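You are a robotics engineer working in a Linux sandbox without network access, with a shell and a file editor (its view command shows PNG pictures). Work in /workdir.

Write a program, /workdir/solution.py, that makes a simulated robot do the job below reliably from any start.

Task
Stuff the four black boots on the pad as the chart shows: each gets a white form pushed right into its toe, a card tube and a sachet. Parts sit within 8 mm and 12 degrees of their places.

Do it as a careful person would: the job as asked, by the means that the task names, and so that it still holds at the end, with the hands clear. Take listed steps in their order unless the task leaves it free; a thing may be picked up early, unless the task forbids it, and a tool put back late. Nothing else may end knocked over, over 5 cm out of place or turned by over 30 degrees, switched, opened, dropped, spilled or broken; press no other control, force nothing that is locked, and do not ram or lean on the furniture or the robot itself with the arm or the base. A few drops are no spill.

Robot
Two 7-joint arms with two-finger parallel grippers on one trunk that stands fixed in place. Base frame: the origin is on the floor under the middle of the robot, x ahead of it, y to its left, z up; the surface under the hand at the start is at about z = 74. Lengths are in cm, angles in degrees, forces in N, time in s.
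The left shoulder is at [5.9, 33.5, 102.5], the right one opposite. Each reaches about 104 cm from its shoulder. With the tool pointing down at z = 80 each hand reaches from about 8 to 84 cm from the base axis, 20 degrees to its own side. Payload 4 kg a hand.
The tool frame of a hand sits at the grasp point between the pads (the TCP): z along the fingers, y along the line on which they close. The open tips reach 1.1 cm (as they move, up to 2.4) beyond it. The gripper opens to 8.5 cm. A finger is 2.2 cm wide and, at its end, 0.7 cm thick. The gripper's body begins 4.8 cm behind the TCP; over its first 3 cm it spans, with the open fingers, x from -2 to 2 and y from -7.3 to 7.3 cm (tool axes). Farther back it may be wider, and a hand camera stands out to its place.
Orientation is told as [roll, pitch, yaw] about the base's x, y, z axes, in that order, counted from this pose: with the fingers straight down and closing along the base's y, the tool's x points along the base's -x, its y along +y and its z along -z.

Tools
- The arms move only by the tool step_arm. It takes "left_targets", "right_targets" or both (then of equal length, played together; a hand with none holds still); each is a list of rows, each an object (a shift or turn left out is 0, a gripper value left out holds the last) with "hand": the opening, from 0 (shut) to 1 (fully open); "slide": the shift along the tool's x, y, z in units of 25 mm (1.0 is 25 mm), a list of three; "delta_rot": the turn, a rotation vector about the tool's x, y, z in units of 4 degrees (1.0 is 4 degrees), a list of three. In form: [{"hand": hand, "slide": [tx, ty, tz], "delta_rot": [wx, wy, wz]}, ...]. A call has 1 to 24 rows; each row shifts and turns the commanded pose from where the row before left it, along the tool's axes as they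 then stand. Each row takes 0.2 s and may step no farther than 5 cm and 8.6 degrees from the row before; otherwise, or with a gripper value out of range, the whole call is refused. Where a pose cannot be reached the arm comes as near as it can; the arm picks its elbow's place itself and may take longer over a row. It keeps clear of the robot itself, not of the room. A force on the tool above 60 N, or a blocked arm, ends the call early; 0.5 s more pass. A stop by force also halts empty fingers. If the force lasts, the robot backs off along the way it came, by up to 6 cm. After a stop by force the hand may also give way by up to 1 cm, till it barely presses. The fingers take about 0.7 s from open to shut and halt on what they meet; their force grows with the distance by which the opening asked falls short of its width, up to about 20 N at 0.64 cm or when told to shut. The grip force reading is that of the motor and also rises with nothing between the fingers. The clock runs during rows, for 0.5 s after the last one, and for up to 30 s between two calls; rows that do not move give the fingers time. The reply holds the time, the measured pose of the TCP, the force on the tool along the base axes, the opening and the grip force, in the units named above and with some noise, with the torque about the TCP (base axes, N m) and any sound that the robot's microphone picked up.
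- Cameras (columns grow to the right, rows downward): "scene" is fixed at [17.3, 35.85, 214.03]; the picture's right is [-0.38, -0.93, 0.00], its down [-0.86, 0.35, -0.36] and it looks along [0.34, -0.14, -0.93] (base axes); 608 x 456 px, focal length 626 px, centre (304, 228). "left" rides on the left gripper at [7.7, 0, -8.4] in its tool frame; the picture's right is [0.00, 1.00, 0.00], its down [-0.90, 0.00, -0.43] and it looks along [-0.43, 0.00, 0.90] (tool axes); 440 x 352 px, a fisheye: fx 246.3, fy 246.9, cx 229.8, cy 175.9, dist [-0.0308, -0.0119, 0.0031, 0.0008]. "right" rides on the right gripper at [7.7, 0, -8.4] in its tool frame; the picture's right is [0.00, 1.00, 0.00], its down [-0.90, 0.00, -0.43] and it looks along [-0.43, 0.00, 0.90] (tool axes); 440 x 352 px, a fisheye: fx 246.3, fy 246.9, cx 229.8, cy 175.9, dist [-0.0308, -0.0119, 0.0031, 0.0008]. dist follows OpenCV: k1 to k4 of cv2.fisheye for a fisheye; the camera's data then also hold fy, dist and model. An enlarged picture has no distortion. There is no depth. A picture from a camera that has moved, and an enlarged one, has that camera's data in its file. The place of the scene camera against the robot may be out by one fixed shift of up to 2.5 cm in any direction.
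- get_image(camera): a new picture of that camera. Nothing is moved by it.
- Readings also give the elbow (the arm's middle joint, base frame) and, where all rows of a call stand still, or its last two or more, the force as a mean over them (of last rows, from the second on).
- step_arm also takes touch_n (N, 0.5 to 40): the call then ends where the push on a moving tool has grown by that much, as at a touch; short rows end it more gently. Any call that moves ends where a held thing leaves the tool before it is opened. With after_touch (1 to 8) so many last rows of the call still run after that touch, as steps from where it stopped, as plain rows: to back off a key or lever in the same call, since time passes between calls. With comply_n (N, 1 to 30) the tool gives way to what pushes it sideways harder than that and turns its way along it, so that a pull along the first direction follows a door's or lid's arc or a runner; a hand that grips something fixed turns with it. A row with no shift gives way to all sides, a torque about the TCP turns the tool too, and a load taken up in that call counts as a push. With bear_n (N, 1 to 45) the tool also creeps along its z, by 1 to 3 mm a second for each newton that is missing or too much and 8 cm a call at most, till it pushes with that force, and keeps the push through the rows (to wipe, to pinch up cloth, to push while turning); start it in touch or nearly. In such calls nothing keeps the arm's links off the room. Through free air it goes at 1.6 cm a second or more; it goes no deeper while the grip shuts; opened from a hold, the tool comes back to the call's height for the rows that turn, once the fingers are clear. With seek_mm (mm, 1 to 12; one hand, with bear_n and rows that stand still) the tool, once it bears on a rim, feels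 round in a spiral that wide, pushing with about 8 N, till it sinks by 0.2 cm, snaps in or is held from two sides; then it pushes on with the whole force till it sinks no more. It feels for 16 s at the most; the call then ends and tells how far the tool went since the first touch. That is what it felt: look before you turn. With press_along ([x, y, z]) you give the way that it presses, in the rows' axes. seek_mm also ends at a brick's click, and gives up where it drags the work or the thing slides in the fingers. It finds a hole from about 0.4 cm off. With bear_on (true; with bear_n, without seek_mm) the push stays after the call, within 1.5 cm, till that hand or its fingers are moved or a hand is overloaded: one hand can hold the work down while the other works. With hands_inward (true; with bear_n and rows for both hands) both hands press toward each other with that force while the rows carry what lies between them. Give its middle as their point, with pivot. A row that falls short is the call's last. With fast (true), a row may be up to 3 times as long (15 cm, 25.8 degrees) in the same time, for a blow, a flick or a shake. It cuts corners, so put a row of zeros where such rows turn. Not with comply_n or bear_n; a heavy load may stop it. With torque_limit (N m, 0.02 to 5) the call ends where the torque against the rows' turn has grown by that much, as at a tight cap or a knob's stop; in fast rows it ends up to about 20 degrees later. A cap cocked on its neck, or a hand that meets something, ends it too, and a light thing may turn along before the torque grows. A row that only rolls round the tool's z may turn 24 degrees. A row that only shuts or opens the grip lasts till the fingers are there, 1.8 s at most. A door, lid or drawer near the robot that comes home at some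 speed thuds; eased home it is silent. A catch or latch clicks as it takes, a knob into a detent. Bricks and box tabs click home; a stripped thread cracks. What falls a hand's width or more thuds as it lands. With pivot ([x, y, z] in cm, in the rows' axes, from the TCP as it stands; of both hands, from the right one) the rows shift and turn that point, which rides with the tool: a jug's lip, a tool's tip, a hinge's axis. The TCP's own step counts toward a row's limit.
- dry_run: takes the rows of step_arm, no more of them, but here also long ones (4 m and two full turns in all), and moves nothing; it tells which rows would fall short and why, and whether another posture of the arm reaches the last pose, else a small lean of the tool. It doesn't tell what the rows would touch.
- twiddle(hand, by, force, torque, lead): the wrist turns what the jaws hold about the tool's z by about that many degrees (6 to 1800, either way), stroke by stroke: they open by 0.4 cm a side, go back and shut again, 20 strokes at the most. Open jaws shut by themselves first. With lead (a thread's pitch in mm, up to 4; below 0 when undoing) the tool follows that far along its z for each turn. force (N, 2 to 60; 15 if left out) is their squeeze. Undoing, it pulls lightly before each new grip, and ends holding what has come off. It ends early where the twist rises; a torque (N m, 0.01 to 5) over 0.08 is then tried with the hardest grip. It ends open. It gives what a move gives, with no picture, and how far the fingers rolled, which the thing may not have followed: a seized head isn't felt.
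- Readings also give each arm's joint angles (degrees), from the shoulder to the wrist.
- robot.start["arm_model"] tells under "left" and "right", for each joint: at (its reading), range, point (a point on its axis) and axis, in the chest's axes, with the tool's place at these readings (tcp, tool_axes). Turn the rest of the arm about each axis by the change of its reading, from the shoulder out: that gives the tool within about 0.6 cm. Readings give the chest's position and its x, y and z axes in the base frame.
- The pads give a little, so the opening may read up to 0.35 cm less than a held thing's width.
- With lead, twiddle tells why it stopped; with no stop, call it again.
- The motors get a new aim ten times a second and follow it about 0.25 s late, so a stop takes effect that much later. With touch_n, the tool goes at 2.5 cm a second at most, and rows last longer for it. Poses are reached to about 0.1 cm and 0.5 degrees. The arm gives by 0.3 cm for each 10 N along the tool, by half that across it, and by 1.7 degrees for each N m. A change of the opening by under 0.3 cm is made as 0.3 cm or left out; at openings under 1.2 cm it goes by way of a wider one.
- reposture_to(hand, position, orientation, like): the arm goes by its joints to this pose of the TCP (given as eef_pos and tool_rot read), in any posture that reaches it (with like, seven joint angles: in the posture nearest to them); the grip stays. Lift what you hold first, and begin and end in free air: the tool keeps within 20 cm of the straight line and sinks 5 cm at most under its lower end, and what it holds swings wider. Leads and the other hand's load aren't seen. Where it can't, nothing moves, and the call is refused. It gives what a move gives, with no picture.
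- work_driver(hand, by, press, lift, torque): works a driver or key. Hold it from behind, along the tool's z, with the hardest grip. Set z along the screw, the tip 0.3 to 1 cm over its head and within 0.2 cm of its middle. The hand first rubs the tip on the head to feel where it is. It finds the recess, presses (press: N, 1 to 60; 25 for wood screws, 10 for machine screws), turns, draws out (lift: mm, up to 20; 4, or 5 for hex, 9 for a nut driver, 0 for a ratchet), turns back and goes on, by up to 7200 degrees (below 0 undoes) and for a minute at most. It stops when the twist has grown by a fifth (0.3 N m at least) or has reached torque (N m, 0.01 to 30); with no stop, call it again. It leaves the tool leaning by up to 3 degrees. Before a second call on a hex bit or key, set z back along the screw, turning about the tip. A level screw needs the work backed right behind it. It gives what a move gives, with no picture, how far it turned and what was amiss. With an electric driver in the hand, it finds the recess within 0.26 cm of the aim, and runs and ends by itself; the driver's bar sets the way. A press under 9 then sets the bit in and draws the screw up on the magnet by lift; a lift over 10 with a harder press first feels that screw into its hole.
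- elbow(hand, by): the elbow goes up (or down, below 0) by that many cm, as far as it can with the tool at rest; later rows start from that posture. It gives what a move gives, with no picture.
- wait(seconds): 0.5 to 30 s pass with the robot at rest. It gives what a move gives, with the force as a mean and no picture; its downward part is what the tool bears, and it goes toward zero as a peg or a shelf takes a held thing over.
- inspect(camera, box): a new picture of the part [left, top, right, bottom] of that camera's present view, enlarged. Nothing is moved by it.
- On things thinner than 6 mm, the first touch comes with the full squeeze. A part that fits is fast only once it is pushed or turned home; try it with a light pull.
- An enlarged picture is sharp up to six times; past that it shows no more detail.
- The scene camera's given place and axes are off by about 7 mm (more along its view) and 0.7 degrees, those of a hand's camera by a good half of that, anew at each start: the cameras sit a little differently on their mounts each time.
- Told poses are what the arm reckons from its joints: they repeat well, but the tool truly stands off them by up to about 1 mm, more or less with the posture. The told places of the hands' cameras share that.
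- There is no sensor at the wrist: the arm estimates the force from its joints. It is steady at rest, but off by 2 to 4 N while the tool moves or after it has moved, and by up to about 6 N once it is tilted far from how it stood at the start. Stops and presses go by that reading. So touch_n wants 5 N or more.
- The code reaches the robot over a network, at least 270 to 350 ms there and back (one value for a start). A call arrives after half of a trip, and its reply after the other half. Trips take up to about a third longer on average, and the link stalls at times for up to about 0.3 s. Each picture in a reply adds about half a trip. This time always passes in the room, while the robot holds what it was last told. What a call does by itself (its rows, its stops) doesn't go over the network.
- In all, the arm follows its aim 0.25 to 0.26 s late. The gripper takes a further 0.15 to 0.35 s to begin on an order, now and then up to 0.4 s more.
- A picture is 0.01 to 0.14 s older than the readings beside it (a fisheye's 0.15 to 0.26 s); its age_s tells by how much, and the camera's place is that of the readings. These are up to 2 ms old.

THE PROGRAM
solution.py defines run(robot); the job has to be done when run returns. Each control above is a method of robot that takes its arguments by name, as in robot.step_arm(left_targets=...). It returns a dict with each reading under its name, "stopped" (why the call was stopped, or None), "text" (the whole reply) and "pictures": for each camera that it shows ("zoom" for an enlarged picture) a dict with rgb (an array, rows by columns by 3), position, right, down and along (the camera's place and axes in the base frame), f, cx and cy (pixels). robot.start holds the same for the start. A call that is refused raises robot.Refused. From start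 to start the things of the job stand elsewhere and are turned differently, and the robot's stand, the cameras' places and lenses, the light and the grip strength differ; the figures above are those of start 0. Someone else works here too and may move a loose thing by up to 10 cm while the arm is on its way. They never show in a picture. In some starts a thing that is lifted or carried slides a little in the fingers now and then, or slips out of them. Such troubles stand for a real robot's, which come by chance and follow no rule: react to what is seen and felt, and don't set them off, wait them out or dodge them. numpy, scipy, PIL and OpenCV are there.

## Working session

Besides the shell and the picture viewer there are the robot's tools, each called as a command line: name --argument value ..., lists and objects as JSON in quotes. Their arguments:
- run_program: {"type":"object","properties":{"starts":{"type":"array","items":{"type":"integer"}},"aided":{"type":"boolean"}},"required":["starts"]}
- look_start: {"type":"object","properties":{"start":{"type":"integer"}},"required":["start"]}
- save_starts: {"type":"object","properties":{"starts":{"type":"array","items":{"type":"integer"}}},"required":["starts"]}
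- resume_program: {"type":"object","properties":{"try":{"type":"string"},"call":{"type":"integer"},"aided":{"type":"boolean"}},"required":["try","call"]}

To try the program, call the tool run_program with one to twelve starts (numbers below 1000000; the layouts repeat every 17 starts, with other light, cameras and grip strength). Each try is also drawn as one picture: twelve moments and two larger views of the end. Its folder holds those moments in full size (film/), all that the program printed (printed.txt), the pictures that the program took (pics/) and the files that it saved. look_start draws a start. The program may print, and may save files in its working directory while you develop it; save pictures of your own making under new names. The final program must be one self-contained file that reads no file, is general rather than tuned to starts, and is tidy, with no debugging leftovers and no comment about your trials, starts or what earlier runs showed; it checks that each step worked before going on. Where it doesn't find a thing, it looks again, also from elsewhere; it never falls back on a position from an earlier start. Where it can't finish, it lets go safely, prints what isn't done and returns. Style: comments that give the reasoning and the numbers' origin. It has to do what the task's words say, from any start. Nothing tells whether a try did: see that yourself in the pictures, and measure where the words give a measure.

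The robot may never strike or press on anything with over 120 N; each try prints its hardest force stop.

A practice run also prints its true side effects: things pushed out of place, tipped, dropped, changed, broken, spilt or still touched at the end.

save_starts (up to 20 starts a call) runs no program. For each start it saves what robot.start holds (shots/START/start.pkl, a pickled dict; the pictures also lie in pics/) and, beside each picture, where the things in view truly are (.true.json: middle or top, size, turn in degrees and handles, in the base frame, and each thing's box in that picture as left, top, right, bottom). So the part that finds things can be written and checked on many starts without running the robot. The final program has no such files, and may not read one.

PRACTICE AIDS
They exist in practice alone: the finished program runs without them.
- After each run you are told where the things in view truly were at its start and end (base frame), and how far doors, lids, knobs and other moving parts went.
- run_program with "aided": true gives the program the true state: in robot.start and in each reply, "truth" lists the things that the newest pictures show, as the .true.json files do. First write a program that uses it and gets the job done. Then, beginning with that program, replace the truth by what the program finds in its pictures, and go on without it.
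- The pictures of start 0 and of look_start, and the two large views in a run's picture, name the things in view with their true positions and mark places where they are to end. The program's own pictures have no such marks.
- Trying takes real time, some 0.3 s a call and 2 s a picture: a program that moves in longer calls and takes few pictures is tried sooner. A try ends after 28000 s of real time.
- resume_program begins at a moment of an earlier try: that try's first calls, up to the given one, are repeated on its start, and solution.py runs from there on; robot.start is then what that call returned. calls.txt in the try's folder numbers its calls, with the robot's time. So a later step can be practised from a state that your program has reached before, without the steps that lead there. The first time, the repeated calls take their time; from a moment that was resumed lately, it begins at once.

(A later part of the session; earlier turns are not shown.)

```bash
cd /workdir && cat src/h_job.py | sed -n 1,330p
```

```text
# ---------------------------------------------------------------- the job

# The way of a form down the shaft, for Boot.form_at: steep past the mouth, then flattening under the instep.
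WAY_IN = [(-10, 104, 58), (-10, 98, 64), (-9.5, 96, 64), (-8.6, 94, 64), (-7.7, 92, 64), (-7.3, 90, 64),
          (-7.0, 88.6, 63), (-6.5, 86.9, 56), (-5.9, 85, 44), (-5, 83, 32), (-4.3, 82, 26)]
HOME = -4.55  # the tongue's edge is at -3.75 when the form's tip is hard against the toe; 8 mm less will do


def lower(stations, M):
    """The stations that a form at this pose still has to pass."""
    return [(x, z, pitch) for x, z, pitch in stations if z < put(M, FORM_FOOT)[2]] or stations[-1:]


class Job:
    """The forms lie left of the pad, the tubes and the sachets' rack right of it, and the chart stands behind it."""

    def __init__(self, robot):
        self.arms = self.left, self.right = Arm(robot, "left"), Arm(robot, "right")
        self.working = self.left
        self.views = {}  # each arm's first look round
        self.boots, self.loose, self.pad = [], [], None
        self.wall = 90  # the x of the wall behind the table, until the pad tells more
        self.sought = None  # the loose thing that is being fetched
        self.tried = []  # the arms and grips that the present step has tried
        self.mishaps = Trouble, robot.Refused

    # ------------------------------------------------------------ getting about

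    def columns(self, but=None):
        """Everything that is known to stand on the table."""
        things = self.boots + [boot.tube for boot in self.boots if boot.tube] + self.loose
        return np.vstack([np.empty((0, 4))] + [thing.columns() for thing in things if thing is not but])

    def merit(self, arm, poses, gap, room, margin):
        """Above 0 if the arm reaches the poses with the hand this far from the room's columns; at best 6."""
        slack = arm.slack(poses).min()
        if slack < -3:
            return slack - 50
        return min(slack, 6) + 10 * min(0, clearance(poses, hand_points(gap), room, self.wall) - margin)

    def dislike(self, arm, grip):
        """An arm and a grip that have been tried in this step did not get it done, so others come first."""
        return grip.dislike + sum(0.5 + 1.5 * (used is grip) for by, used in self.tried if by is arm)

    def use(self, arm):
        """One arm works at a time; the other waits out at its own side."""
        if arm is not self.working:
            self.working.park()
        self.working = arm
        return arm

    def look_from(self, stations):
        """A view from the first of the stations (arm, the tool's pose) that can be reached, or None."""
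        room = self.columns()
        clear = ((arm, M) for arm, M in stations if self.merit(arm, [M], OPEN, room, 2.5) > 0)
        for arm, M in itertools.islice(clear, 3):
            if way := self.use(arm).finds_way(M, OPEN):
                require(arm.follow(way, OPEN), "the arm was stopped")
                return arm.look()

    def nearest_arms(self, target):
        return sorted(self.arms, key=lambda arm: (norm(target - arm.shoulder) > 75, arm is not self.working))

    def look_at(self, target, distance, arms=None):
        """A view from about that far above the target, or from as near to there as an arm gets."""
        def above(arm, more, tilt, turn):
            x, y, _ = target - arm.shoulder
            M = pointing(np.degrees(np.arctan2(y, x)) + turn, tilt)
            return arm, shift(*target + (distance + more) * Z - (M @ CAMERA)[:3, 3]) @ M

        arms = arms or self.nearest_arms(target)
        # With the tool tilted by 25.5 degrees the camera looks straight down.
        ways = itertools.product(arms, (0, 4, 8), (25.5, 35, 45, 15), (0, 30, -30, 60, -60, 90, -90))
        view = self.look_from(above(*way) for way in ways) or self.look_from(
            (arm, arm.within_reach(above(arm, more, 40, 0)[1], 2)) for more in (8, 14) for arm in arms)
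        require(view, f"no arm gets a view of {np.round(target)}")
        return view

    def look_aslant(self, target, distance, azimuth):
        """A view of the target toward about that azimuth, 25 to 35 degrees from straight down, or None."""
        def toward(arm, more, tilt, turn):
            M = pointing(azimuth + turn + 180 * (tilt < 25), tilt)
            return arm, shift(*target - put(M @ CAMERA, (distance + more) * Z)) @ M

        ways = itertools.product(self.nearest_arms(target), (0, 5), (60, -10, 52, 0), (0, 25, -25))
        return self.look_from(toward(*way) for way in ways)

    # ------------------------------------------------------------ finding things

    def survey(self, arm):
        """Six views of the arm's half of the table, turned all ways so that they also calibrate its camera."""
        self.use(arm)
        views = []
        for x, y, z, azimuth, tilt in ((48, 10, 112, -60, 15), (44, 16, 114, 0, 35), (48, 26, 112, 60, 20),
                                       (58, 14, 108, -120, 5), (46, -4, 110, 20, 40), (52, 0, 110, 100, 10)):
            y = 22 + y if arm is self.left else -8 - y
            arm.travel(arm.within_reach(shift(x, y, z) @ pointing(azimuth * arm.outward, tilt)), OPEN)
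            views.append(arm.look())
        arm.calibration = calibrate(views)
        for view in views:
            view.adjust(*arm.calibration)
        return views

    def take_stock(self):
        for arm in (self.right, self.left):
            self.views[arm] = self.views.get(arm) or self.survey(arm)
        left, right = self.views[self.left], self.views[self.right]
        elsewhere = list(itertools.product((45, 60), (20, 0, 40), [91]))
        while len(boots := spot(Boot, left + right, (57, 20), (28, 45))[:4]) < 4:
            require(elsewhere, "the four boots were not found")
            left.append(self.look_at(np.array(elsewhere.pop(0)), 25))
        self.boots = sorted(boots, key=lambda boot: -boot.pose[1, 3])
        x, y, _ = self.boots[0].pose[:3, 3] - self.boots[3].pose[:3, 3]
        self.pad = flat(*np.mean([boot.pose[:3, 3] for boot in self.boots], 0), np.degrees(np.arctan2(-x, y)))
        self.wall = self.pad[0, 3] + 44  # it stands 45 to 48 cm behind the pad's middle
        behind = put(self.pad, (23, 0, 80))  # the chart's foot is within 5 cm of here, and up to 12 aside
        elsewhere = [behind + y * Y for y in (15, -15)]
        while not (charts := spot(Chart, left + right, behind, (9, 18))) and elsewhere:
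            left.append(self.look_at(elsewhere.pop(), 40))
        self.loose = charts[:1]
        for boot in self.boots[::-1]:
            self.inspect(boot)
            boot.mark = boot.pose
        self.loose += spot(Tube, right, (65, -15), (40, 40))[:4] + spot(Rack, right, (48, -15), (25, 28))[:1]
        left += [self.look_at(put(self.pad, (x, 38, 76)), 40, [self.left]) for x in (-12, 11)]
        self.loose += list(filter(self.is_loose, spot(Form, left, put(self.pad, (2, 38, 0)), (32, 22))))[:4]
        for kind in (Form, Tube):  # one that is overlooked could be knocked over
            self.known(kind, 4)
        return True

    def at_hand(self, kind):
        return [thing for thing in self.loose if type(thing) is kind]

    def known(self, kind, count=1):
        """The loose things of a kind. For too few the table is searched, first where that kind is laid out."""
        side = 1 if kind is Form else -1
        for x, y in ((-12, 40), (14, 40), (36, 40), (14, 0), (-16, 10), (-16, -16), (-12, -40), (14, -40)):
            if len(self.at_hand(kind)) < count:
                self.rummage(put(self.pad, (x, side * y, 0)), kind)
        if not self.at_hand(kind):
            raise Lost(f"no {kind.__name__.lower()} was found")
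        return self.at_hand(kind)

    def rummage(self, place, kind):
        """Look afresh, from above and three sides, for things of a kind round a place, however they lie."""
        target, far = np.r_[place[:2], 77], 46 if kind is Tube else 30  # a tube rolls, or stays on top of the boots
        self.use(min(self.arms, key=lambda arm: norm(target - arm.shoulder)))
        views = [self.look_at(target, far + 2)] + [self.look_aslant(target, far, azimuth) for azimuth in (-100, 0, 100)]
        views = [view for view in views if view]
        for boot, i in itertools.product(self.boots, range(len(views))):  # what has the colour sought is blanked out
            if kind is Tube and boot.tube:
                views[i] = views[i].behind(put(boot.tube.pose, np.vstack([TUBE_END[:, 0], TUBE_END[:, 0] - 2 * Z])))
            elif kind is not Tube and norm(boot.centre - views[i].eye) < norm(target - views[i].eye) - 5:
                views[i] = views[i].behind(put(boot.pose, MOUTH[:, 0]))
        found = spot_tubes(views, place) if kind is Tube else spot(kind, views, place, (16, 16), kind.fallen)
        found = list(filter(self.is_loose, found))
        self.loose = found + [old for old in self.loose if type(old) is not kind
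                              or all(norm(old.centre - new.centre) > kind.apart for new in found)]
        return found

    def is_loose(self, find):
        """Whether a find can be a thing to take, and is not better known already."""
        def near(things, distance):
            return any(norm((find.centre - thing.centre)[:2]) < distance for thing in things)

        # The table begins 25 cm ahead at the nearest, and the next workplace on it 57 cm from the pad's middle.
        here = find.centre[0] > 25 and abs(put(inv(self.pad), find.centre)[1]) < 57
        if type(find) is Tube:  # it may rest on anything, or roll next door; but the soles there make a weak match too
            return (here or find.score > find.sure) and not (find.upright and near(self.boots, 5))
        for chart in self.at_hand(Chart):  # seen aslant, its white stand passes for a form
            x, y, _ = put(inv(chart.pose), find.centre)
            here &= x < 0 or abs(y) > 23
        borne = put(find.pose, find.hull)[:, 2].min() < TABLE + 1.5 or near(self.at_hand(Rack), 10)
        racked = [sachet for sachet in self.at_hand(Sachet) if sachet.racked]
        return here and borne and not near(self.boots, 5) and not near(racked, 2)

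    def inspect(self, boot, arms=None):
        """Look into a boot from straight above, and note where it stands."""
        for distance in (19, 25, 22):
            view = self.look_at(put(boot.pose, (-7.3, 0, 91)), distance, arms)
            if not boot.refit([view]):
                others = [other for other in self.boots if other is not boot]
                found = [new for new in spot(Boot, [view], boot.pose[:3, 3], (12, 12))
                         if all(norm(new.centre - other.centre) > 6 for other in others)]
                boot.pose = found[0].pose if found else boot.pose
            elif norm((view.eye - boot.centre)[:2]) < 2:
                boot.sharpen(view)
                return view
        raise Trouble("the boot was not seen from above")

    # ------------------------------------------------------------ taking and carrying

    def plan(self, things, grips, goals, rises, margin):
        """The best arm, thing and grip to bring a thing to one of the goals (dislike, pose), and the tool's pose there.

        The hand has to get straight up by the rises at either end, and to pass the thing's neighbours by the margin.
        The thing's pose is changed to the equal one that suits the grip.
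        """
        def best(arm, grip, gap, choices, rise, room, margin):
            tools = [(dislike, M, M @ grip.pose) for dislike, M in choices]
            return max([(self.merit(arm, [T, up(rise, T)], gap, room, margin) - dislike, M)
                        for dislike, M, T in tools if T[2, 2] < -0.3], key=first, default=(-99, None))

        plans = []
        for arm, grip in itertools.product(self.arms, grips):
            placing, goal = best(arm, grip, grip.release, goals, rises[1], self.columns(things[0]), 1)
            for thing in things if placing > -20 else ():
                alike = [(0, M) for M in thing.alike()]
                taking, M = best(arm, grip, grip.opening, alike, rises[0], self.columns(thing), margin)
                # Those nearest to the robot and the boots go first: they are in the way of the others.
                liking = thing.centre[1] / 20 - thing.centre[0] / 60 + 2 * (arm is self.working)
                worth = min(taking, 4) + min(placing, 5) + liking - self.dislike(arm, grip)
                plans.append((worth, min(taking, placing), arm, thing, M, grip, goal))
        _, least, arm, thing, M, grip, goal = max(plans, key=first, default=(0, -99) + (None,) * 5)
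        if least < -8:
            raise Lost(f"no arm gets at the {things[0].name}")
        thing.pose, thing.grip = M, grip
        return self.use(arm), thing, goal @ grip.pose

    def approach(self, arm, thing, station, landmark):
        """Go to the station (a function of the grasp's pose) and look at a landmark again, since it may be moved."""
        self.sought = thing
        self.tried.append((arm, thing.grip))
        goal, hand, room = thing.pose @ thing.grip.pose, hand_points(thing.grip.opening), self.columns(thing)
        # Where the hand comes within 1 cm of anything, it goes on slowly and by feel.
        height = next((z for z in range(25) if clearance([up(z, station(goal))], hand, room, self.wall) > 1), 0)
        require(arm.travel(up(height, station(goal)), thing.grip.opening, [goal, up(8, goal)]), "the arm was stopped")
        require(height == 0 or arm.move(station(goal), step=0.6, touch_n=8), "the hand met something")
        if landmark:
            self.find_again(landmark, arm.look())
            require(arm.move(station(thing.pose @ thing.grip.pose), step=1), "the arm was stopped")

    def find_again(self, thing, view):
        """Follow a loose thing, with what stands in it, to where the view shows it. If it is gone, it is forgotten."""
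        group = [(other, inv(thing.pose) @ other.pose) for other in self.loose
                 if other is thing or type(thing) is Rack and type(other) is Sachet and other.racked]
        # Where it is expected a weaker match will do. The second fit follows one that lay at the first one's limit.
        if not all(thing.refit([view], 1.2, 0.75) for _ in range(2)):
            self.forget(thing, *dict(group))
            raise Trouble(f"the {thing.name} is not where it was")
        for other, within in group:
            other.pose = thing.pose @ within

    def forget(self, *things):
        """The first of these is looked for afresh when the robot recovers."""
        self.sought = things[0]
        self.loose = [other for other in self.loose if other not in things]

    def take(self, arm, thing, lift):
        grip = thing.grip
        self.loose = [other for other in self.loose if other is not thing]
        require(arm.move(thing.pose @ grip.pose, step=0.6, touch_n=8), "the hand met something")
        arm.grip(grip.squeeze)
        require(grip.widths[0] < arm.gap < grip.widths[1], f"the {thing.name} is not between the fingers")
        arm.load, thing.in_hand, thing.taken_at = thing, inv(grip.pose), arm.aim
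        self.carry(arm, arm.move(up(lift, arm.aim), step=1.5))

    @staticmethod
    def carry(arm, arrived):
        """Check a move made with a load."""
        thing = arm.load
        if arm.gap < thing.grip.widths[0] or "left the tool" in (arm.stopped or ""):
            arm.load = None
            thing.pose = blend(thing.pose, arm.pose @ thing.in_hand, 0.7)  # the arm stops a little after the fall
            raise Trouble(f"the {thing.name} slipped out")
        require(arrived, "the arm was stopped")

    def check_hold(self, arm, boot, spread, noise):
        """Things slide in the plane of the pads: see how the load lies now, and that the boot is still there."""
        thing, view = arm.load, arm.look()
        expected = arm.pose @ thing.in_hand
        pads = arm.pose @ shift(z=1.2)
        near, far = (fit(thing.shape, [view], expected, np.multiply(spread, k), pads) for k in (1, 3.5))
        M, thing.score = far if far[1] > near[1] + 0.1 else near  # so wide a search could also end on a false edge
        require(thing.score > 0.85 * thing.sure, f"the {thing.name} lies askew in the fingers")
        if norm(put(M, thing.hull) - put(expected, thing.hull)).max() > noise:
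            thing.in_hand = inv(arm.pose) @ M
        # The load hides much of the mouth, or all of it, so at best a shift of the boot can be told.
        view = view.behind(put(M, thing.hull))
        shown = min(1, view.shows(view.project(put(boot.pose, MOUTH[:, 0]))).sum() / 16)
        B, score = fit(boot.shape, [view], boot.pose, (0.5, 0.5, 0, 0, 0, 0), boot.pose)
        there = score > 0.45 * shown and norm(B[:3, 3] - boot.pose[:3, 3]) < 1  # a tube's play in the mouth
        require(there or shown < 0.5, "the boot is not where it was")

    def recover(self):
        """After a trouble: put back what is still held, draw away, and see how things lie now."""
        arm, thing = self.working, self.sought
        if arm.load:
            back = arm.load.taken_at
            if norm(back[:2, 3] - arm.aim[:2, 3]) < 3 or arm.travel(up(6, back)):
                arm.move(back, step=0.5, touch_n=6)
            arm.let_go()
        elif arm.gap < 7:
            arm.grip(arm.gap + 1.2)
        arm.move(arm.aim @ shift(z=-3), up(3, arm.aim @ shift(z=-3)), step=1.5)
        if thing:
            self.rummage(thing.centre, type(thing))

    def on_mark(self, boot):
        """Whether the boot is on its mark; if not, it is put back."""
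        off = inv(boot.mark) @ boot.pose
        if norm(off[:2, 3]) < 0.55 and abs(heading(off)) < 4.5:  # what is in it needs the rest of the 8 mm
            return True

        def merit(choice):
            arm, grip = choice
            poses = [up(z, M @ grip.pose) for M in (boot.pose, boot.mark) for z in (0, 6)]
            return self.merit(arm, poses, grip.opening, self.columns(boot), 1)

        arm, boot.grip = max(itertools.product(self.arms, BOOT_GRIPS), key=merit)
        goal = boot.mark @ boot.grip.pose
        require(self.use(arm).travel(up(5, boot.pose @ boot.grip.pose), boot.grip.opening, [goal]),
                "the arm was stopped")
        self.take(arm, boot, 0.3)
        self.carry(arm, arm.move(up(0.3, goal), goal, step=0.2, angle=1))
        arm.let_go()
        arm.move(up(5, goal), step=1)
        boot.pose = boot.mark
        return False

    # ------------------------------------------------------------ steps 1 and 2: the form

    def form_step(self, boot):
        view = self.inspect(boot, [self.left])
        if boot.is_choked(view):  # this comes first: such a boot cannot be taken by its mouth
            self.unstick_form(boot, view)
        elif not self.on_mark(boot):
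            return False
```

```bash
cd /workdir && cat src/h_job.py | sed -n 330,640p
```

```text
            return False
        elif (x := boot.tongue(view)) is None:
            self.bring_form(boot)
        elif x < HOME:
            self.push_form(boot, x)
        else:
            return True

    def bring_form(self, boot):
        arm, way = self.left, [boot.form_at(*station) for station in WAY_IN]

        def merit(form, grip):
            M = form.pose @ grip.pose
            poses = [M @ shift(z=-back) for back in (0, 3, 6, 10)] + [up(4, M), up(11, M)]
            inside = arm.slack([F @ grip.pose for F in way[1:]]).min()
            taking = self.merit(arm, poses, grip.opening, self.columns(form), 1.5)
            return min(taking, inside, 4) - self.dislike(arm, grip) - form.centre[0] / 50  # the nearest goes first

        forms = self.known(Form)
        choices = [(merit(form, grip), form, grip) for form in forms if form.upright for grip in TONGUE_GRIPS]
        best, form, grip = max(choices, key=first, default=(-99, forms[0], None))
        if best < -12:
            return self.right_form(form)
        form.grip = grip
        self.approach(self.use(arm), form, lambda M: M @ shift(z=-10), form)
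        self.take(arm, form, 6)
        self.carry(arm, arm.travel(arm.within_reach(way[0] @ grip.pose), then=[F @ grip.pose for F in way[1:]]))
        self.check_hold(arm, boot, (0.15, 0, 0, 0, 5, 0), 0)
        self.carry(arm, arm.move(way[1] @ inv(form.in_hand), step=1.5))
        self.lead_form(arm, boot, WAY_IN[2:])

    def lead_form(self, arm, boot, stations):
        """Lead the held form down through the stations and let go. From the last of WAY_IN it slides on by itself."""
        form = arm.load
        for _ in range(2):  # the force estimate is rough, so a mere brush with the lining can end the first go
            way = [boot.form_at(*station) @ inv(form.in_hand) for station in lower(stations, arm.aim @ form.in_hand)]
            arrived = arm.move(*way, step=0.5, angle=3, touch_n=8)
            self.carry(arm, True)
            if arrived:
                break
        arm.let_go()
        arm.move(arm.aim @ shift(z=-3), up(3, arm.aim @ shift(z=-6)), step=0.8)

    def unstick_form(self, boot, view):
        """A form that slips or is let go early sticks in the shaft. It is taken again and led on."""
        arm = self.left
        form = boot.stuck_form([view, self.look_at(put(boot.pose, (-14, 0, 91)), 21, [arm])])
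        rest = lower(WAY_IN, form.pose)

        def choice(grip, stations, room):
            M = form.pose @ grip.pose
            poses = [M @ shift(z=-5), M] + [boot.form_at(*station) @ grip.pose for station in stations]
            return self.merit(arm, poses, grip.opening, room, 0.3) - self.dislike(arm, grip), grip, stations

        # A tongue that leans far out over the toe may be out of reach. The form is then first tipped back by a wall.
        best, form.grip, stations = max((choice(grip, rest, self.columns(boot)) for grip in TONGUE_GRIPS), key=first)
        if best < -2 and (steep := [(x, z, pitch) for x, z, pitch in rest if pitch > 50]):
            best, form.grip, stations = max((choice(grip, steep, self.columns()) for grip in WALL_GRIPS), key=first)
        require(best > -12, "the arm does not get at the form in the boot")
        self.tried.append((arm, form.grip))
        goal = form.pose @ form.grip.pose
        require(arm.travel(goal @ shift(z=-5), 3.2, [goal]), "the arm was stopped")
        self.take(arm, form, 0)
        self.lead_form(arm, boot, stations)

    def right_form(self, form):
        """Take a form that has fallen over, or lies awkwardly, by its rear edge and set it on its feet, nose first."""
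        room, takes = self.columns(form), []
        for arm, grip in itertools.product(self.arms, WALL_GRIPS):
            poses = [form.pose @ grip.pose @ shift(z=-back) for back in (0, 3, 7)]
            taking = self.merit(arm, poses + [up(12, poses[0])], grip.opening, room, 0.8)
            takes.append((taking - self.dislike(arm, grip), arm, grip))
        # Places where the forms are laid out, those with the most room beside them first.
        places = [self.pad @ shift(x, y, TABLE) for x in range(-10, 15, 4) for y in range(32, 49, 4)]
        places.sort(key=lambda M: -clearance([up(5, M)], Form.hull, room + (0, 0, 0, 99), self.wall))
        # With its tip on the table it falls back on its feet from up to 67 degrees.
        goals = [(pitch / 8, M @ shift(7.9, 0, 0.8) @ spin(yaw * Z) @ spin(pitch * Y) @ shift(-7.9, 0, -0.5))
                 for M in places[:4] for yaw in (0, -20, 20) for pitch in (10, 20, 30, 40, 50)]
        plans = []
        for taking, arm, grip in sorted(takes, key=first)[-16:]:
            for dislike, M in goals:
                poses = [M @ grip.pose, up(8, M @ grip.pose), M @ grip.pose @ shift(z=-5)]
                placing = self.merit(arm, poses, 3.2, room, 1.5)
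                plans.append((min(taking, 3) + min(placing, 3) - dislike, min(taking, placing), arm, grip, M))
        _, least, arm, form.grip, M = max(plans, key=first)
        if least < -8:
            self.forget(form)  # it may have been made out wrongly
            raise Lost("no arm gets at the form")
        self.approach(self.use(arm), form, lambda M: M @ shift(z=-7), form)
        self.take(arm, form, 8)
        goal = M @ form.grip.pose
        self.carry(arm, arm.travel(up(5, goal), then=[goal]))
        arm.move(goal, step=0.5, touch_n=7)
        arm.let_go(3.2)
        arm.move(arm.aim @ shift(z=-5), step=1)
        form.pose = M
        self.rummage(form.centre, Form)

    def push_form(self, boot, x):
        """The fingers go down behind the tongue, at x, and push it forward, leaning so as to clear the mouth.

        Their way is given as the x and z of their tips in the boot's frame, and their lean toward the toe.
        """
        arm = self.working
        if x > -10.1:
            gap, start = 0, max(x - 1.5, -10.9)
            lean = max(-21, 5.3 * (start + 6.3))
            way = [(start + 0.3, 95, 0.6 * lean), (start, 91, lean), (start, tongue_height(x) - 0.9, lean)]
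            way += [(a, np.interp(a, (-10.5, -6.5, -4.9), (86.8, 85.5, 85.3)), min(9, 5.3 * (a + 6.2)))
                    for a in np.linspace(start + 0.8, -4.85, 5)]
            way += [(-5.3, 85.8, 5), (-6, 95, 3)]
        else:  # It has rocked back and sticks in the heel, 1 cm from the wall. One finger fits in and draws it free.
            gap = 2.4
            way = [(-10.6, 95, -15), (-11.3, 91, -21), (-11.45, 86.1, -21),
                   (-10.5, 86.5, -21), (-9.5, 87.2, -18), (-9.8, 95, -10)]
        tip = shift(0, 0, tip_reach(gap))
        way = max(([boot.pose @ shift(a, 0, z) @ spin(-lean * Y) @ shift(gap / 2) @ spin(roll * Z) @ DOWN @ inv(tip)
                    for a, z, lean in way] for roll in (90, -90)), key=lambda poses: arm.slack(poses).min())
        require(arm.travel(way[0], gap, way[1:]), "the arm was stopped")
        arm.move(*way[1:3], step=0.6, touch_n=7)
        if arm.pose[2, 3] < way[2][2, 3] + 1.2:  # else the fingers have come down on something
            arm.move(*way[3:-2], step=0.4, angle=3)
            arm.move(way[-2], step=1)
        arm.move(way[-1], step=1)

    # ------------------------------------------------------------ step 3: the tube

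    def tube_step(self, boot):
        if perched := [tube for tube in self.at_hand(Tube) if tube.centre[2] > 87]:  # it hides the boots that it is on
            return self.lay_out(perched)
        boot.tube = boot.see_tube(self.inspect(boot))
        if not self.on_mark(boot):
            return False
        if boot.tube is None:
            self.bring_tube(boot)
        elif norm((boot.tube.pose - boot.pose @ HEEL)[:2, 3]) > 0.45:
            self.shift_tube(boot)
        else:
            return True

    @staticmethod
    def heel_goals(boot):
        return [(0, boot.pose @ HEEL @ spin(yaw * Z)) for yaw in YAWS]

    def bring_tube(self, boot):
        tubes = self.known(Tube)
        try:
            arm, tube, place = self.plan(tubes, TUBE_GRIPS, self.heel_goals(boot), (12, 19), 0.8)
        except Lost:
            return self.lay_out(tubes)
        self.approach(arm, tube, lambda M: up(5, M), tube)
        self.take(arm, tube, 4)
        # It comes to the heel from over the toe: the table's edge is close behind the heels, and a tube rolls.
        above = up(19, place)
        self.carry(arm, arm.travel(arm.within_reach(shift(*12 * boot.pose[:3, 0]) @ above), then=[above, place]))
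        self.carry(arm, arm.move(above, step=3))
        self.check_hold(arm, boot, (0.4, 0.15, 0.4, 0, 4, 0), 0.6)
        self.stand_tube(arm, boot, [18.5 * Z, 15 * Z])

    def lay_out(self, tubes):
        """A tube that cannot go straight to a boot is taken as it can be, and stood or else laid down in the open."""
        lying = resting(TUBE_OUT + 0.2, 0, -90) @ shift(z=-8)
        places = [self.pad @ shift(x, y) for x in range(0, 21, 4) for y in range(-46, -33, 4)]
        room = self.columns(tubes[0]) + (0, 0, 0, 99)
        place = max(places, key=lambda M: clearance([up(5, M @ lying)], Tube.hull, room, self.wall) - M[0, 3] / 20)
        goals = [(dislike, place @ rest @ spin(yaw * Z))
                 for dislike, rest in ((0, resting(0.1)), (2, lying)) for yaw in YAWS]
        arm, tube, goal = self.plan(tubes, TUBE_GRIPS + WAIST_GRIPS, goals, (8, 8), 0.3)
        self.approach(arm, tube, lambda M: up(7, M), tube)
        self.take(arm, tube, 8)
        self.carry(arm, arm.travel(up(4, goal), then=[goal]))
        arm.move(goal, step=0.5, touch_n=7)
        arm.let_go()
        arm.move(up(6, arm.aim), step=1)
        self.rummage(place[:3, 3], Tube)

    def shift_tube(self, boot, by_way_of=(0.2 * Z,)):
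        """Lift the tube just off the insole and stand it on its place anew."""
        tube = boot.tube
        arm, _, place = self.plan([tube], TUBE_GRIPS, self.heel_goals(boot), (5, 5), 0.8)
        require(arm.travel(up(4, tube.pose @ tube.grip.pose), 7.5, [tube.pose @ tube.grip.pose]), "the arm was stopped")
        self.take(arm, tube, 0.2)
        self.stand_tube(arm, boot, by_way_of)

    def stand_tube(self, arm, boot, by_way_of):
        """Lead the held tube through these offsets from its place on the heel, and put it down under the last."""
        held, goal = arm.aim @ arm.load.in_hand, boot.pose @ HEEL
        square = spin(np.degrees(np.cross(held[:3, 2], goal[:3, 2])))
        place = shift(*goal[:3, 3]) @ square @ shift(*-held[:3, 3]) @ arm.aim
        self.carry(arm, arm.move(*[shift(*offset) @ place for offset in by_way_of], step=1.5))
        place = shift(*by_way_of[-1][:2]) @ place
        arm.move(up(0.05, place), step=0.5, touch_n=7)
        self.carry(arm, arm.pose[2, 3] < place[2, 3] + 1.2)  # it may have slid down in the fingers by this much
        arm.let_go()
        arm.move(up(4, arm.aim), step=1.2)

    # ------------------------------------------------------------ step 4: the sachet

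    def sachet_step(self, boot):
        if not self.tube_step(boot):
            return False
        zoom = self.working.zoom(put(boot.tube.pose, 4.5 * Z))
        if not boot.has_sachet(zoom):
            self.bring_sachet(boot)
        elif (aside := boot.sachet_lean(zoom)) is not None and boot.nudges < 4:
            self.right_sachet(boot, unit(aside))
        else:
            high = boot.tube.pose[2, 3] > HEEL[2, 3] + 0.6
            boot.flaw = "its tube stands high" if high else None if aside is None else "its sachet leans"
            return True

    def right_sachet(self, boot, aside):
        """Stand up a sachet that leans on the wall, by moving the tube until its hollow takes one of the edges.

        The tube goes to and fro along the sachet's width, within its play in the boot. It rises as it goes, which
        keeps the sachet's corner from sticking and draws its top up. It stays 2 mm back, where it props that edge.
        """
        boot.nudges += 1
        ahead = np.cross(aside, Z) * np.sign(np.cross(aside, Z) @ boot.pose[:3, 0])
        corners = [0.15 * Z, 0.95 * ahead + 2.8 * Z, 1.15 * ahead + 0.15 * Z, 0.4 * ahead + 0.15 * Z,
                   -0.15 * ahead + 2.8 * Z, -0.2 * ahead + 0.15 * Z]
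        self.shift_tube(boot, np.vstack([np.linspace(a, b, 10) for a, b in zip(corners, corners[1:])]))

    def bring_sachet(self, boot):
        if not self.at_hand(Sachet):
            rack = self.known(Rack)[0]
            view = self.look_at(rack.centre, 26, [self.right])
            self.find_again(rack, view)
            self.loose += rack.sachets(view)
        # Those that have been dropped come last, when the others are out of their way, and each gets two tries in turn.
        sachets = sorted(self.known(Sachet), key=lambda sachet: -sachet.score)
        sachets = [sachet for sachet in sachets if sachet.racked] or [sachets[len(self.tried) // 2 % len(sachets)]]
        lies = abs(sachets[0].pose[2, 1]) > 0.5
        # Let go with its width along the boot and its edge at the front wall, which slopes under it, it slides
        # down in the wall's hollow and stays upright. Held by its edges it goes less deep, and may have to lean.
        top = put(boot.tube.pose, TUBE_LONG * Z)
        ways = [(1.5, lean) for lean in (0, -8, -16)] if lies else [(2.5, 0)]
        goals = [(abs((yaw + 90) % 180 - 90) / 10 - lean / 4,
                  flat(*top, heading(boot.pose) + yaw) @ spin(lean * X) @ shift(z=-depth))
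                 for yaw in YAWS for depth, lean in ways]
        arm, sachet, drop = self.plan(sachets, EDGE_GRIPS if lies else FACE_GRIPS, goals, (7, 7), 0.1)
        # On the way to its faces the camera sees only a sachet's edge, so the rack is the landmark.
        landmark = self.known(Rack)[0] if sachet.racked else sachet if lies else None
        self.approach(arm, sachet, lambda M: up(6, M), landmark)
        self.take(arm, sachet, 6)
        self.carry(arm, arm.travel(up(5, drop), then=[drop]))
        tube = boot.see_tube(arm.look().behind(put(arm.pose @ sachet.in_hand, sachet.hull)))
        require(tube or drop[2, 2] > -cos(20), "the tube is not where it was")  # fingers that come aslant hide it
        drop = shift(*(put((tube or boot.tube).pose, TUBE_LONG * Z) - top) * (1, 1, 0)) @ drop
        self.carry(arm, arm.move(up(4.5, drop), step=1))
        self.carry(arm, arm.move(drop, shift(*0.14 * boot.pose[:3, 0]) @ drop, step=0.4, touch_n=6))
        arm.let_go()
        boot.served = True
        arm.move(up(5, arm.aim), step=1.5)

    # ------------------------------------------------------------ the whole

    def persist(self, step, *boot):
        """A step looks, and acts on what it sees. It is repeated until the look shows that it is done."""
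        troubles, self.tried = 0, []
        for _ in range(16):
            self.sought = None
            try:
                if step(*boot):
                    return True
            except self.mishaps as trouble:
                print(f"Trouble: {trouble}.")
                troubles += 1
                with contextlib.suppress(*self.mishaps):
                    self.recover()
                if troubles == 5 or isinstance(trouble, Lost):
                    break
        return False

    def run(self):
        undone = []
        if not self.persist(self.take_stock):
            undone.append("all of it: the boots were not found")
        boots = [] if undone else list(self.boots)
        # The sachets come twice: the second round is a last look at each boot, its tube and its sachet.
        for name, step, order in (("form", self.form_step, 1), ("tube", self.tube_step, 1),
                                  ("sachet", self.sachet_step, -1), ("last check", self.sachet_step, 1)):
            # A boot that fails gets another go after the others: what was in the way may be gone by then.
            for boot in [boot for boot in boots[::order] if not self.persist(step, boot)]:
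                if not self.persist(step, boot):
                    undone.append(f"boot {self.boots.index(boot) + 1} from the left, from the {name} on")
                    boots.remove(boot)
        undone += [f"boot {self.boots.index(boot) + 1} from the left, {boot.flaw}" for boot in boots if boot.flaw]
        with contextlib.suppress(*self.mishaps):
            self.working.park()
        print("Not done: " + "; ".join(undone) + "." if undone else "Done: each boot has its form, tube and sachet.")


def run(robot):
    Job(robot).run()
```

```bash
cd /workdir && cat src/f_things.py src/g_grips.py
```

```text
# ---------------------------------------------------------------- the things

def turned(rest, yaws):
    """A resting attitude, turned about the vertical by each of the yaws."""
    return [spin(yaw * Z) @ rest for yaw in yaws]


def resting(height, roll=0, pitch=0):
    return shift(z=TABLE + height) @ spin(pitch * Y) @ spin(roll * X)


class Thing:
    """Something on the table. Its class tells how it looks and lies, and how much room it takes."""
    shape = colour = None
    standing, fallen = [], []  # attitudes: the usual ones, and groups of those in which it may land if dropped
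    wobble = 0  # degrees by which it may lie off a fallen attitude
    middle, hull, apart = (0, 0, 0), None, 0  # points in its own frame; two finds nearer than apart are one thing
    hint, sure = 0.5, 0.5  # the search score worth a fit, and the match that settles it: above those of false finds

    def __init__(self, M):
        self.pose, self.score = M, 0
        self.grip = self.in_hand = self.taken_at = None

    @property
    def name(self):
        return type(self).__name__.lower()

    @property
    def centre(self):
        return put(self.pose, self.middle)

    @property
    def upright(self):
        return self.pose[2, 2] > 0.97

    def columns(self):
        """The room that it takes, as upright columns (x, y, radius, top)."""
        points = put(self.pose, self.hull)
        return np.c_[points[:, :2], np.full(len(points), 0.4), points[:, 2]]

    def refit(self, views, spread=1.0, lenience=1.0):
        """Follow the thing to where the views show it. False if they do not show it nearby."""
        turn = 0 if self.upright and len(self.standing) == 1 else 6 * spread
        tilt = 0 if self.upright or len(views) < 2 else self.wobble  # one view tells no depth
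        freedom = (spread, spread, tilt / 20, tilt, tilt, turn)
        M, self.score = fit(self.shape, views, self.pose, freedom, shift(*self.centre))
        if shown := self.score >= lenience * self.sure:
            self.pose = M
        return shown

    def confirm(self, views):
        """Whether a find of the search holds up to a fit in the first, and best, of the views."""
        return self.refit(views[:4], 1.2)


class Form(Thing):
    shape, colour = staticmethod(form_outline), staticmethod(pulp_colour)
    standing = turned(resting(0), range(-45, 46, 15))
    # On its feet, on its back or on either side. It is much alike from both ends, so each way round is a group.
    fallen = [turned(rest, range(yaw, yaw + 180, 15)) for yaw in (-90, 90)
              for rest in (resting(0), resting(5.4, 180, 23), resting(4.5, 132, 16), resting(4.5, -132, 16))]
    wobble, middle, hull, apart = 5, (0, 0, 3), FORM[::4, ::5].reshape(-1, 3), 6
    hint, sure = 0.33, 0.36

    def confirm(self, views):
        """White on white has weak edges, so a weaker match will do if the colour holds there too.

        Its flanks take colour from their neighbours, which shifts the search by up to 2.5 cm.
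        """
        self.refit(views[:4], 2.2, 0.94)
        return self.refit(views[:4], 1.2, 0.94) and any(
            score > 0.25 for score, _ in search(self.shape, views, [self.pose], (0, 0), (0, 0), 1, self.colour))


class Tube(Thing):
    shape = staticmethod(tube_outline)
    standing = [resting(0)]
    wobble, middle, apart = 12, (0, 0, 8), 5
    hull = np.array([(2.6 * cos(a), 2.6 * sin(a), z) for a in range(0, 360, 30) for z in (0, 4, 8, 12, 16)])
    hint = 0.4

    def columns(self):
        return np.insert(put(self.pose, [TUBE_LONG * Z]), 2, 2.9, 1) if self.upright else super().columns()

    def alike(self):
        """The poses that are the same as its own."""
        ends = np.eye(4), shift(z=TUBE_LONG) @ spin(180 * X)
        return [self.pose @ end @ spin(yaw * Z) for end in ends for yaw in YAWS]


class Sachet(Thing):
    shape = staticmethod(sachet_outline)
    # The height of its middle, roll and pitch: flat on the table or the rack; propped against the rack; upright in a
    # slot or on the rack; aslant in a slot; on a long edge, on the table or the rack.
    fallen = [turned(resting(height, roll, pitch) @ shift(z=-2.6), range(0, 360 if (roll + pitch) % 90 else 180, 15))
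              for height, roll, pitch in ((0.4, 90, 0), (2.6, 90, 0), (1.8, 55, 0), (2.9, 0, 0), (4.8, 0, 0),
                                          (3.6, 0, 30), (3.4, 0, 60), (2.1, 0, 90), (4.2, 0, 90))]
    wobble, middle, apart = 12, (0, 0, 2.6), 2.5
    hull = np.array(list(itertools.product((-1.8, -0.6, 0.6, 1.8), [0], (0.2, 2.6, 5.2))))
    hint, sure = 0.44, 0.55
    racked = False  # it stands in its slot untouched, so that the rack tells its pose

    def alike(self):
        ends = np.eye(4), shift(z=5.2) @ spin(180 * X)
        return [self.pose @ end @ spin(yaw * Z) for end in ends for yaw in (0, 180)]


class Rack(Thing):
    shape = staticmethod(rack_outline)
    standing = turned(resting(0), range(0, 180, 12))
    fallen = [standing]
    middle, apart = (0, 0, 2), 8
    hull = np.array(list(itertools.product(np.linspace(-6.8, 6.8, 9), np.linspace(-4.3, 4.3, 6), (0, 2.2))))
    hint, sure = 0.6, 0.47

    def sachets(self, view):
        """The sachets in the slots: a slot with none shows dark wood."""
        pixels = view.project(put(self.pose, [[(x + d, y, 2.4) for d in (-0.8, 0, 0.8)] for x, y in SLOTS]))
        tone = view.sample(pixels).mean(1)
        filled = (tone[:, 2] - tone[:, 0] > -14) & (tone[:, 1] > 130) & view.shows(pixels).all(1)  # not brown, not dark
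        sachets = [Sachet(self.pose @ shift(x, y, 0.45)) for (x, y), there in zip(SLOTS, filled) if there]
        for sachet in sachets:
            sachet.racked = True
        return sachets


class Chart(Thing):
    shape = staticmethod(lambda eye: CHART)
    standing = turned(resting(0), range(-18, 19, 3))
    middle, apart = (4, 0, 7), 20
    hint, sure = 0.5, 0.6

    def confirm(self, views):
        """Its last line of print may draw the search 2 cm off."""
        return self.refit(views, 2.5) and self.refit(views)

    def columns(self):
        steps = np.array([(x + 1.5, y, 3 + 1.73 * x) for x in np.arange(0, 15, 1.5) for y in np.arange(-19.5, 20, 3)])
        return np.insert(put(self.pose, steps), 2, 2, 1)


HEEL = shift(-8.33, 0, 77.85) @ spin(1.65 * Y)  # a tube's place in a boot: the insole slopes forward a little


def tongue_height(x):
    """The top of a form's tongue sinks as the form slides down from the heel into the toe."""
    return np.interp(x, (-10.2, -8.8, -6.5, -3.9), (87.7, 87.15, 86.4, 85.95))


class Boot(Thing):
    shape = staticmethod(lambda eye: MOUTH)
    standing = turned(np.eye(4), range(-30, 31, 15))
    middle, apart = (-6.85, 0, 91), 8
    hull = np.array(list(itertools.product((-13, 0, 13), (-5, 5), (75, 85))))
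    hint = 0.55

    def __init__(self, M):
        super().__init__(M)
        self.mark = None  # the pose in which it is found, and has to end
        self.tube = self.insole = None  # the tube in it, and the picture of the insole through that while it is empty
        self.served, self.nudges = False, 0  # whether a sachet has been let go over it, and how often it was righted
        self.flaw = None

    def columns(self):
        # x, radius and top of the shaft, the pull tab and the vamp
        own = np.array([(-6.6, 3.9, 90.9), (-9.3, 3.3, 91.3), (-3.9, 3.3, 91.3), (-11.5, 1.5, 91.4), (-13, 0.8, 94.1),
                        (1, 4.7, 85), (6, 5, 82), (9, 4.5, 81)])
        return np.c_[put(self.pose, own[:, :1] * X)[:, :2], own[:, 1:]]

    def sharpen(self, view):
        """Against a light ground the piping shows its outer edge, against a dark one its inner edge or both."""
        light = view.sample(view.project(put(self.pose, boot_rim(0.7, 1)[:, :1]))).mean((1, 2)) > 145
        edges = np.vstack([boot_rim(0.08, 1)[light], boot_rim(-0.09, 1)[~light], boot_rim(0.18, -1)[~light], TAB])
        self.pose = fit(lambda eye: edges, [view], self.pose, (0.3, 0.3, 0, 0, 0, 2), shift(*self.centre))[0]

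    def form_at(self, x, z, pitch):
        """A form's pose with its rear lower corners at x, z in the boot's frame, nose down by pitch."""
        return self.pose @ shift(x, 0, z) @ spin(pitch * Y) @ shift(*-FORM_FOOT)

    def is_choked(self, view):
        """Whether a form sticks in the shaft. Its walls then show at the sides, which are else dark lining."""
        sides = list(itertools.product(np.arange(-8, -4, 0.1), (-2.45, -2.3, -2.15, 2.15, 2.3, 2.45), [91]))
        tone = view.sample(view.project(put(self.pose, sides))).mean(-1)
        return tone.max() > 125  # the lining is under 100, pulp over 150

    def stuck_form(self, views):
        """The form that sticks in the shaft: it has its tip on the insole at some pitch, or is wedged higher up."""
        views = [copy.copy(view) for view in views]
        for view in views:
            view.tone = np.maximum(view.tone, 110)  # this blots out the boot's own edges
        stands = [(-7.5, 77.5 + 0.15 * pitch, pitch) for pitch in range(30, 100, 10)] + [(-9, 92, 62), (-9.5, 95, 62)]
        M, score = max((fit(lambda eye: FORM_ARCH, views, M, (0.8, 0.8, 0.8, 6, 5, 12),
                            pose(self.pose[:3, :3], put(M, (-4, 0, 4))))
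                        for M in itertools.starmap(self.form_at, stands)), key=lambda result: result[1])
        require(score > 0.55, "what sticks in the boot cannot be made out")
        return Form(M)

    def tongue(self, view):
        """The x of a form's rear edge in the boot, a step from dark to light along its middle; or None."""
        x = np.arange(-11.5, -2.4, 0.05)
        line = np.c_[x, 0 * x, tongue_height(x)]
        lines = put(self.pose, [line + y * Y for y in (-0.8, -0.4, 0, 0.4, 0.8)])
        tone = view.sample(view.project(lines)).mean((0, 2))
        step = tone[12:] - tone[:-12]  # white pulp against the lining makes 60 or more, the insole's print under 20
        return np.average(x[6:-6], weights=np.maximum(step - 0.8 * step.max(), 0)) if step.max() > 35 else None

    def see_tube(self, view):
        """The tube whose upper end shows in the boot, or None."""
        for height in (0, 0.8):  # it may have come down on its sachet
            guess = shift(z=height) @ self.pose @ HEEL
            M, score = fit(lambda eye: TUBE_END, [view], guess, (1.6, 0.8, 0.4, 0, 0, 0), self.pose)
            if score > 0.68:  # halfway between a tube's end (0.87) and the seams of an empty boot (0.5)
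                return Tube(M)

    def has_sachet(self, zoom):
        """Deep in the tube a sachet is no brighter than the insole's print, so the empty tube's picture is kept."""
        steps = np.linspace(-1.7, 1.7, 69)
        grid = put(self.pose @ HEEL, np.stack(np.meshgrid(steps, steps, [0]), -1)[:, :, 0])
        insole = gaussian_filter(zoom.sample(zoom.project(grid)).mean(-1), 2)
        if self.insole is None:
            self.insole = insole
        # Grain alone leaves a correlation of over 0.86; a sachet hides so much of the print that it falls below 0.77.
        same = cv2.matchTemplate(self.insole, insole[8:-8, 8:-8], cv2.TM_CCOEFF_NORMED).max()
        return same < (0.87 if self.served else 0.8)

    def sachet_lean(self, zoom):
        """How far the sachet's top is from the tube's axis, as a vector, if it leans by over 8 degrees; else None.

        Its top seam is then a sharp step from light to dark (22 or more; the print gives 16), well off the axis.
        """
        along, across = np.meshgrid(np.linspace(-1.6, 1.6, 31), np.linspace(-1.8, 1.8, 73))
        seams = []
        for M in (self.tube.pose @ spin(yaw * Z) for yaw in range(0, 360, 4)):
            tone = zoom.sample(zoom.project(put(M, np.stack([along, across, 5 + 0 * along], -1))))
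            tone = gaussian_filter(tone.mean(-1), (0.6, 1))
            step = np.percentile(tone[:-4] - tone[4:], 40, axis=1)
            seams.append((step.max(), across[step.argmax() + 2, 0], M[:3, 1]))
        step, aside, way = max(seams, key=first)
        return aside * way if step > 19 and aside > 0.78 else None  # 0.78 over its height of 5.2 is 8.5 degrees


def spot(kind, views, middle, extent, groups=None):
    """The things of a kind that the views show within the extent round the middle, the surest first."""
    things = []
    for attitudes in groups or [kind.standing]:
        for score, M in search(kind.shape, views, attitudes, middle, extent, 0.9, kind.colour):
            thing = kind(M)
            showing = [view for view in views if view.shows(view.project(thing.centre))]
            showing.sort(key=lambda view: -unit(view.eye - thing.centre)[2])
            if score > kind.hint and showing and thing.confirm(showing) and thing.centre[2] > TABLE:
                things.append(thing)
    found = []
    for thing in sorted(things, key=lambda thing: -thing.score - 0.1 * (thing.pose[2, 2] > 0.999)):  # plumb is likelier
        if all(norm(thing.centre - other.centre) > kind.apart for other in found):
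            found.append(thing)
    return found


def card_colour(views, points):
    """How far the views agree that there is card at the points, from -1 to 1."""
    votes = []
    for view in views:
        pixels = view.project(points)
        red, green, blue = np.moveaxis(view.sample(pixels), -1, 0)
        card = np.interp((red - blue) / (green + 30), (0.17, 0.22), (0, 1))  # card 0.25, the rack 0.18, the pad 0.12
        light = np.interp(green, (100, 130), (0.2, 1))  # what is dark may be a boot in front of it
        votes.append(view.shows(pixels) * (card - (1 - card) * light))
    return np.mean(votes, 0)


def brown_rods(views, middle):
    """Guesses at tubes in any attitude within 26 cm of the middle: lines along which the room is brown."""
    corner = np.r_[middle[:2] - 33, TABLE]
    votes = gaussian_filter(card_colour(views, corner + np.stack(np.mgrid[:67, :67, :28], -1)), 1.3)
    cells = np.argwhere(votes > 0.2)
    axes = np.array([Z] + [M[:3, 2] for tilt in range(25, 91, 13) for M in turned(spin(tilt * Y), YAWS)])
    scores = np.mean([map_coordinates(votes, (cells + step * axes[:, None]).T, order=1, cval=-1)
                      for step in range(-6, 7, 2)], 0)
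    best = scores.max(1, initial=0)
    while best.max(initial=0) > 0.2:
        i = best.argmax()
        axis, centre = axes[scores[i].argmax()], corner + cells[i]
        best[norm(cells - cells[i]) < 4] = 0
        # One that leans by under 19 degrees falls back on its end.
        yield Tube(shift(*centre[:2], TABLE) if axis[2] == 1 else pose(axes_along(axis, X + 9 * Y), centre - 8 * axis))


def spot_tubes(views, middle):
    """A dropped tube may lean or lie on anything, half hidden; so a weak match will do if three views show card there.

    Each find is blanked out, as its colour also feigns others along the lines of sight.
    """
    for tube in itertools.islice(brown_rods(views, middle), 8):
        showing = [view for view in views if view.shows(view.project(tube.centre))]
        if len(showing) > 1 and all(tube.refit(showing, spread, 0.7) for spread in (2, 1)):
            core = put(tube.pose, 0.8 * tube.hull + 1.6 * Z)
            if card_colour(showing, core).mean() > 0.5 and (len(showing) > 2 or tube.score > tube.sure):
                return [tube] + spot_tubes([view.behind(put(tube.pose, tube.hull)) for view in views], middle)
    return []


# ---------------------------------------------------------------- grips

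class Grip(NamedTuple):
    pose: np.ndarray  # of the tool in the thing's frame
    opening: float  # the gap to come with
    squeeze: float  # the gap asked for
    widths: tuple  # between which the gap reads when the thing is held
    release: float  # the gap to let go with
    dislike: float = 0  # in units of merit


def pinch(M, opening=2.6, dislike=0):
    """A firm hold on a thin wall, with the pads 2 cm over its edge; M lies 1 cm inside of that edge."""
    return Grip(M @ shift(z=-1.4), opening, 0, (0.05, 1.3), 1.6, dislike)  # a flat wall reads 0.12, a curved one 0.7


def tongue_pinch(roll, lean, side):
    """A form's tongue is part of a cylinder that slopes by 44 degrees. The fingers come from behind and aside."""
    along, out = np.array([cos(44), 0, -sin(44)]), np.array([sin(44), 0, cos(44)])
    normal, round_ = cos(roll) * out + sin(roll) * Y, cos(roll) * Y - sin(roll) * out
    middle = np.array([-7.9, 0, 9.45]) - 3.9 * out + 3.65 * normal + (lean / 90 + cos(lean)) * along
    return pose(axes_along(cos(lean) * along - sin(lean) * round_, side * normal), middle)


def wall_pinch(i, lean, side):
    """Anywhere on the form's rear edge, at its point i."""
    normal, edge = FORM_NORMALS[0, i], unit(FORM[0, i + 1] - FORM[0, i - 1])
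    inward = unit(np.cross(edge, normal) * np.sign(np.cross(edge, normal)[0]))
    return pose(axes_along(cos(lean) * inward + sin(lean) * edge, side * normal), FORM[0, i] + inward)


TONGUE_GRIPS = [pinch(tongue_pinch(*angles), dislike=0.7 * k) for k, angles in
                enumerate(((18, 30, -1), (20, 35, -1), (15, 25, -1), (20, 40, -1), (18, 30, 1), (20, 35, 1)))]
WALL_GRIPS = [pinch(wall_pinch(i, lean, side), 3.2, abs(lean) / 25)
              for i in (1, 2, 4, 7, 10, 20, 23, 26, 28, 29) for lean in range(-45, 46, 15) for side in (-1, 1)]
# A tube stands 2 cm out of a boot, so the pads go just under its end. Asking for 0.4 cm less than its width gives
# about 11 N. The steep tilts serve for a tube that lies.
TUBE_GRIPS = [Grip(shift(z=15.3) @ pointing(0, tilt) @ shift(z=-0.85), 8, 5.1, (5.18, 5.9), 6.8, abs(tilt - 20) / 15)
              for tilt in (20, 10, 30, 40, 0, 50, 58, -50, -58)]
WAIST_GRIPS = [Grip(shift(z=z) @ pointing(0, tilt) @ shift(z=-0.3), 7, 5.1, (5.18, 5.9), 6.8, abs(z - 8) / 4)
               for z in (8, 11.5, 15) for tilt in (90, 70, 110, -90, -70, -110)]
# By the front of its mouth a boot hangs about level, and the inner finger passes a tube.
BOOT_GRIPS = [pinch(shift(-0.8, 0, 91) @ pointing(azimuth, tilt), 3.4) for tilt in (0, 15, 30) for azimuth in (90, -90)]
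# A sachet is taken by its faces. The steep tilts serve for one that stands on a long edge.
FACE_GRIPS = [Grip(shift(z=4.3) @ pointing(0, tilt) @ shift(z=-1.4), 3, 0, (0.4, 1.2), 1.8, tilt / 8)
              for tilt in (0, 15, 30, 45, 60)]
# One that lies flat is taken lightly by its edges, with the fingers aslant and their corners 1 mm over the ground.
EDGE_GRIPS = [Grip(shift(0, 0.28, 4.5) @ pointing(90, tilt) @ spin(180 * Z) @ shift(1.1, 0, -tip_reach(4)),
                   5.4, 3.6, (3.68, 4.4), 5, abs(tilt - 50) / 10) for tilt in (50, 40, 60)]
```

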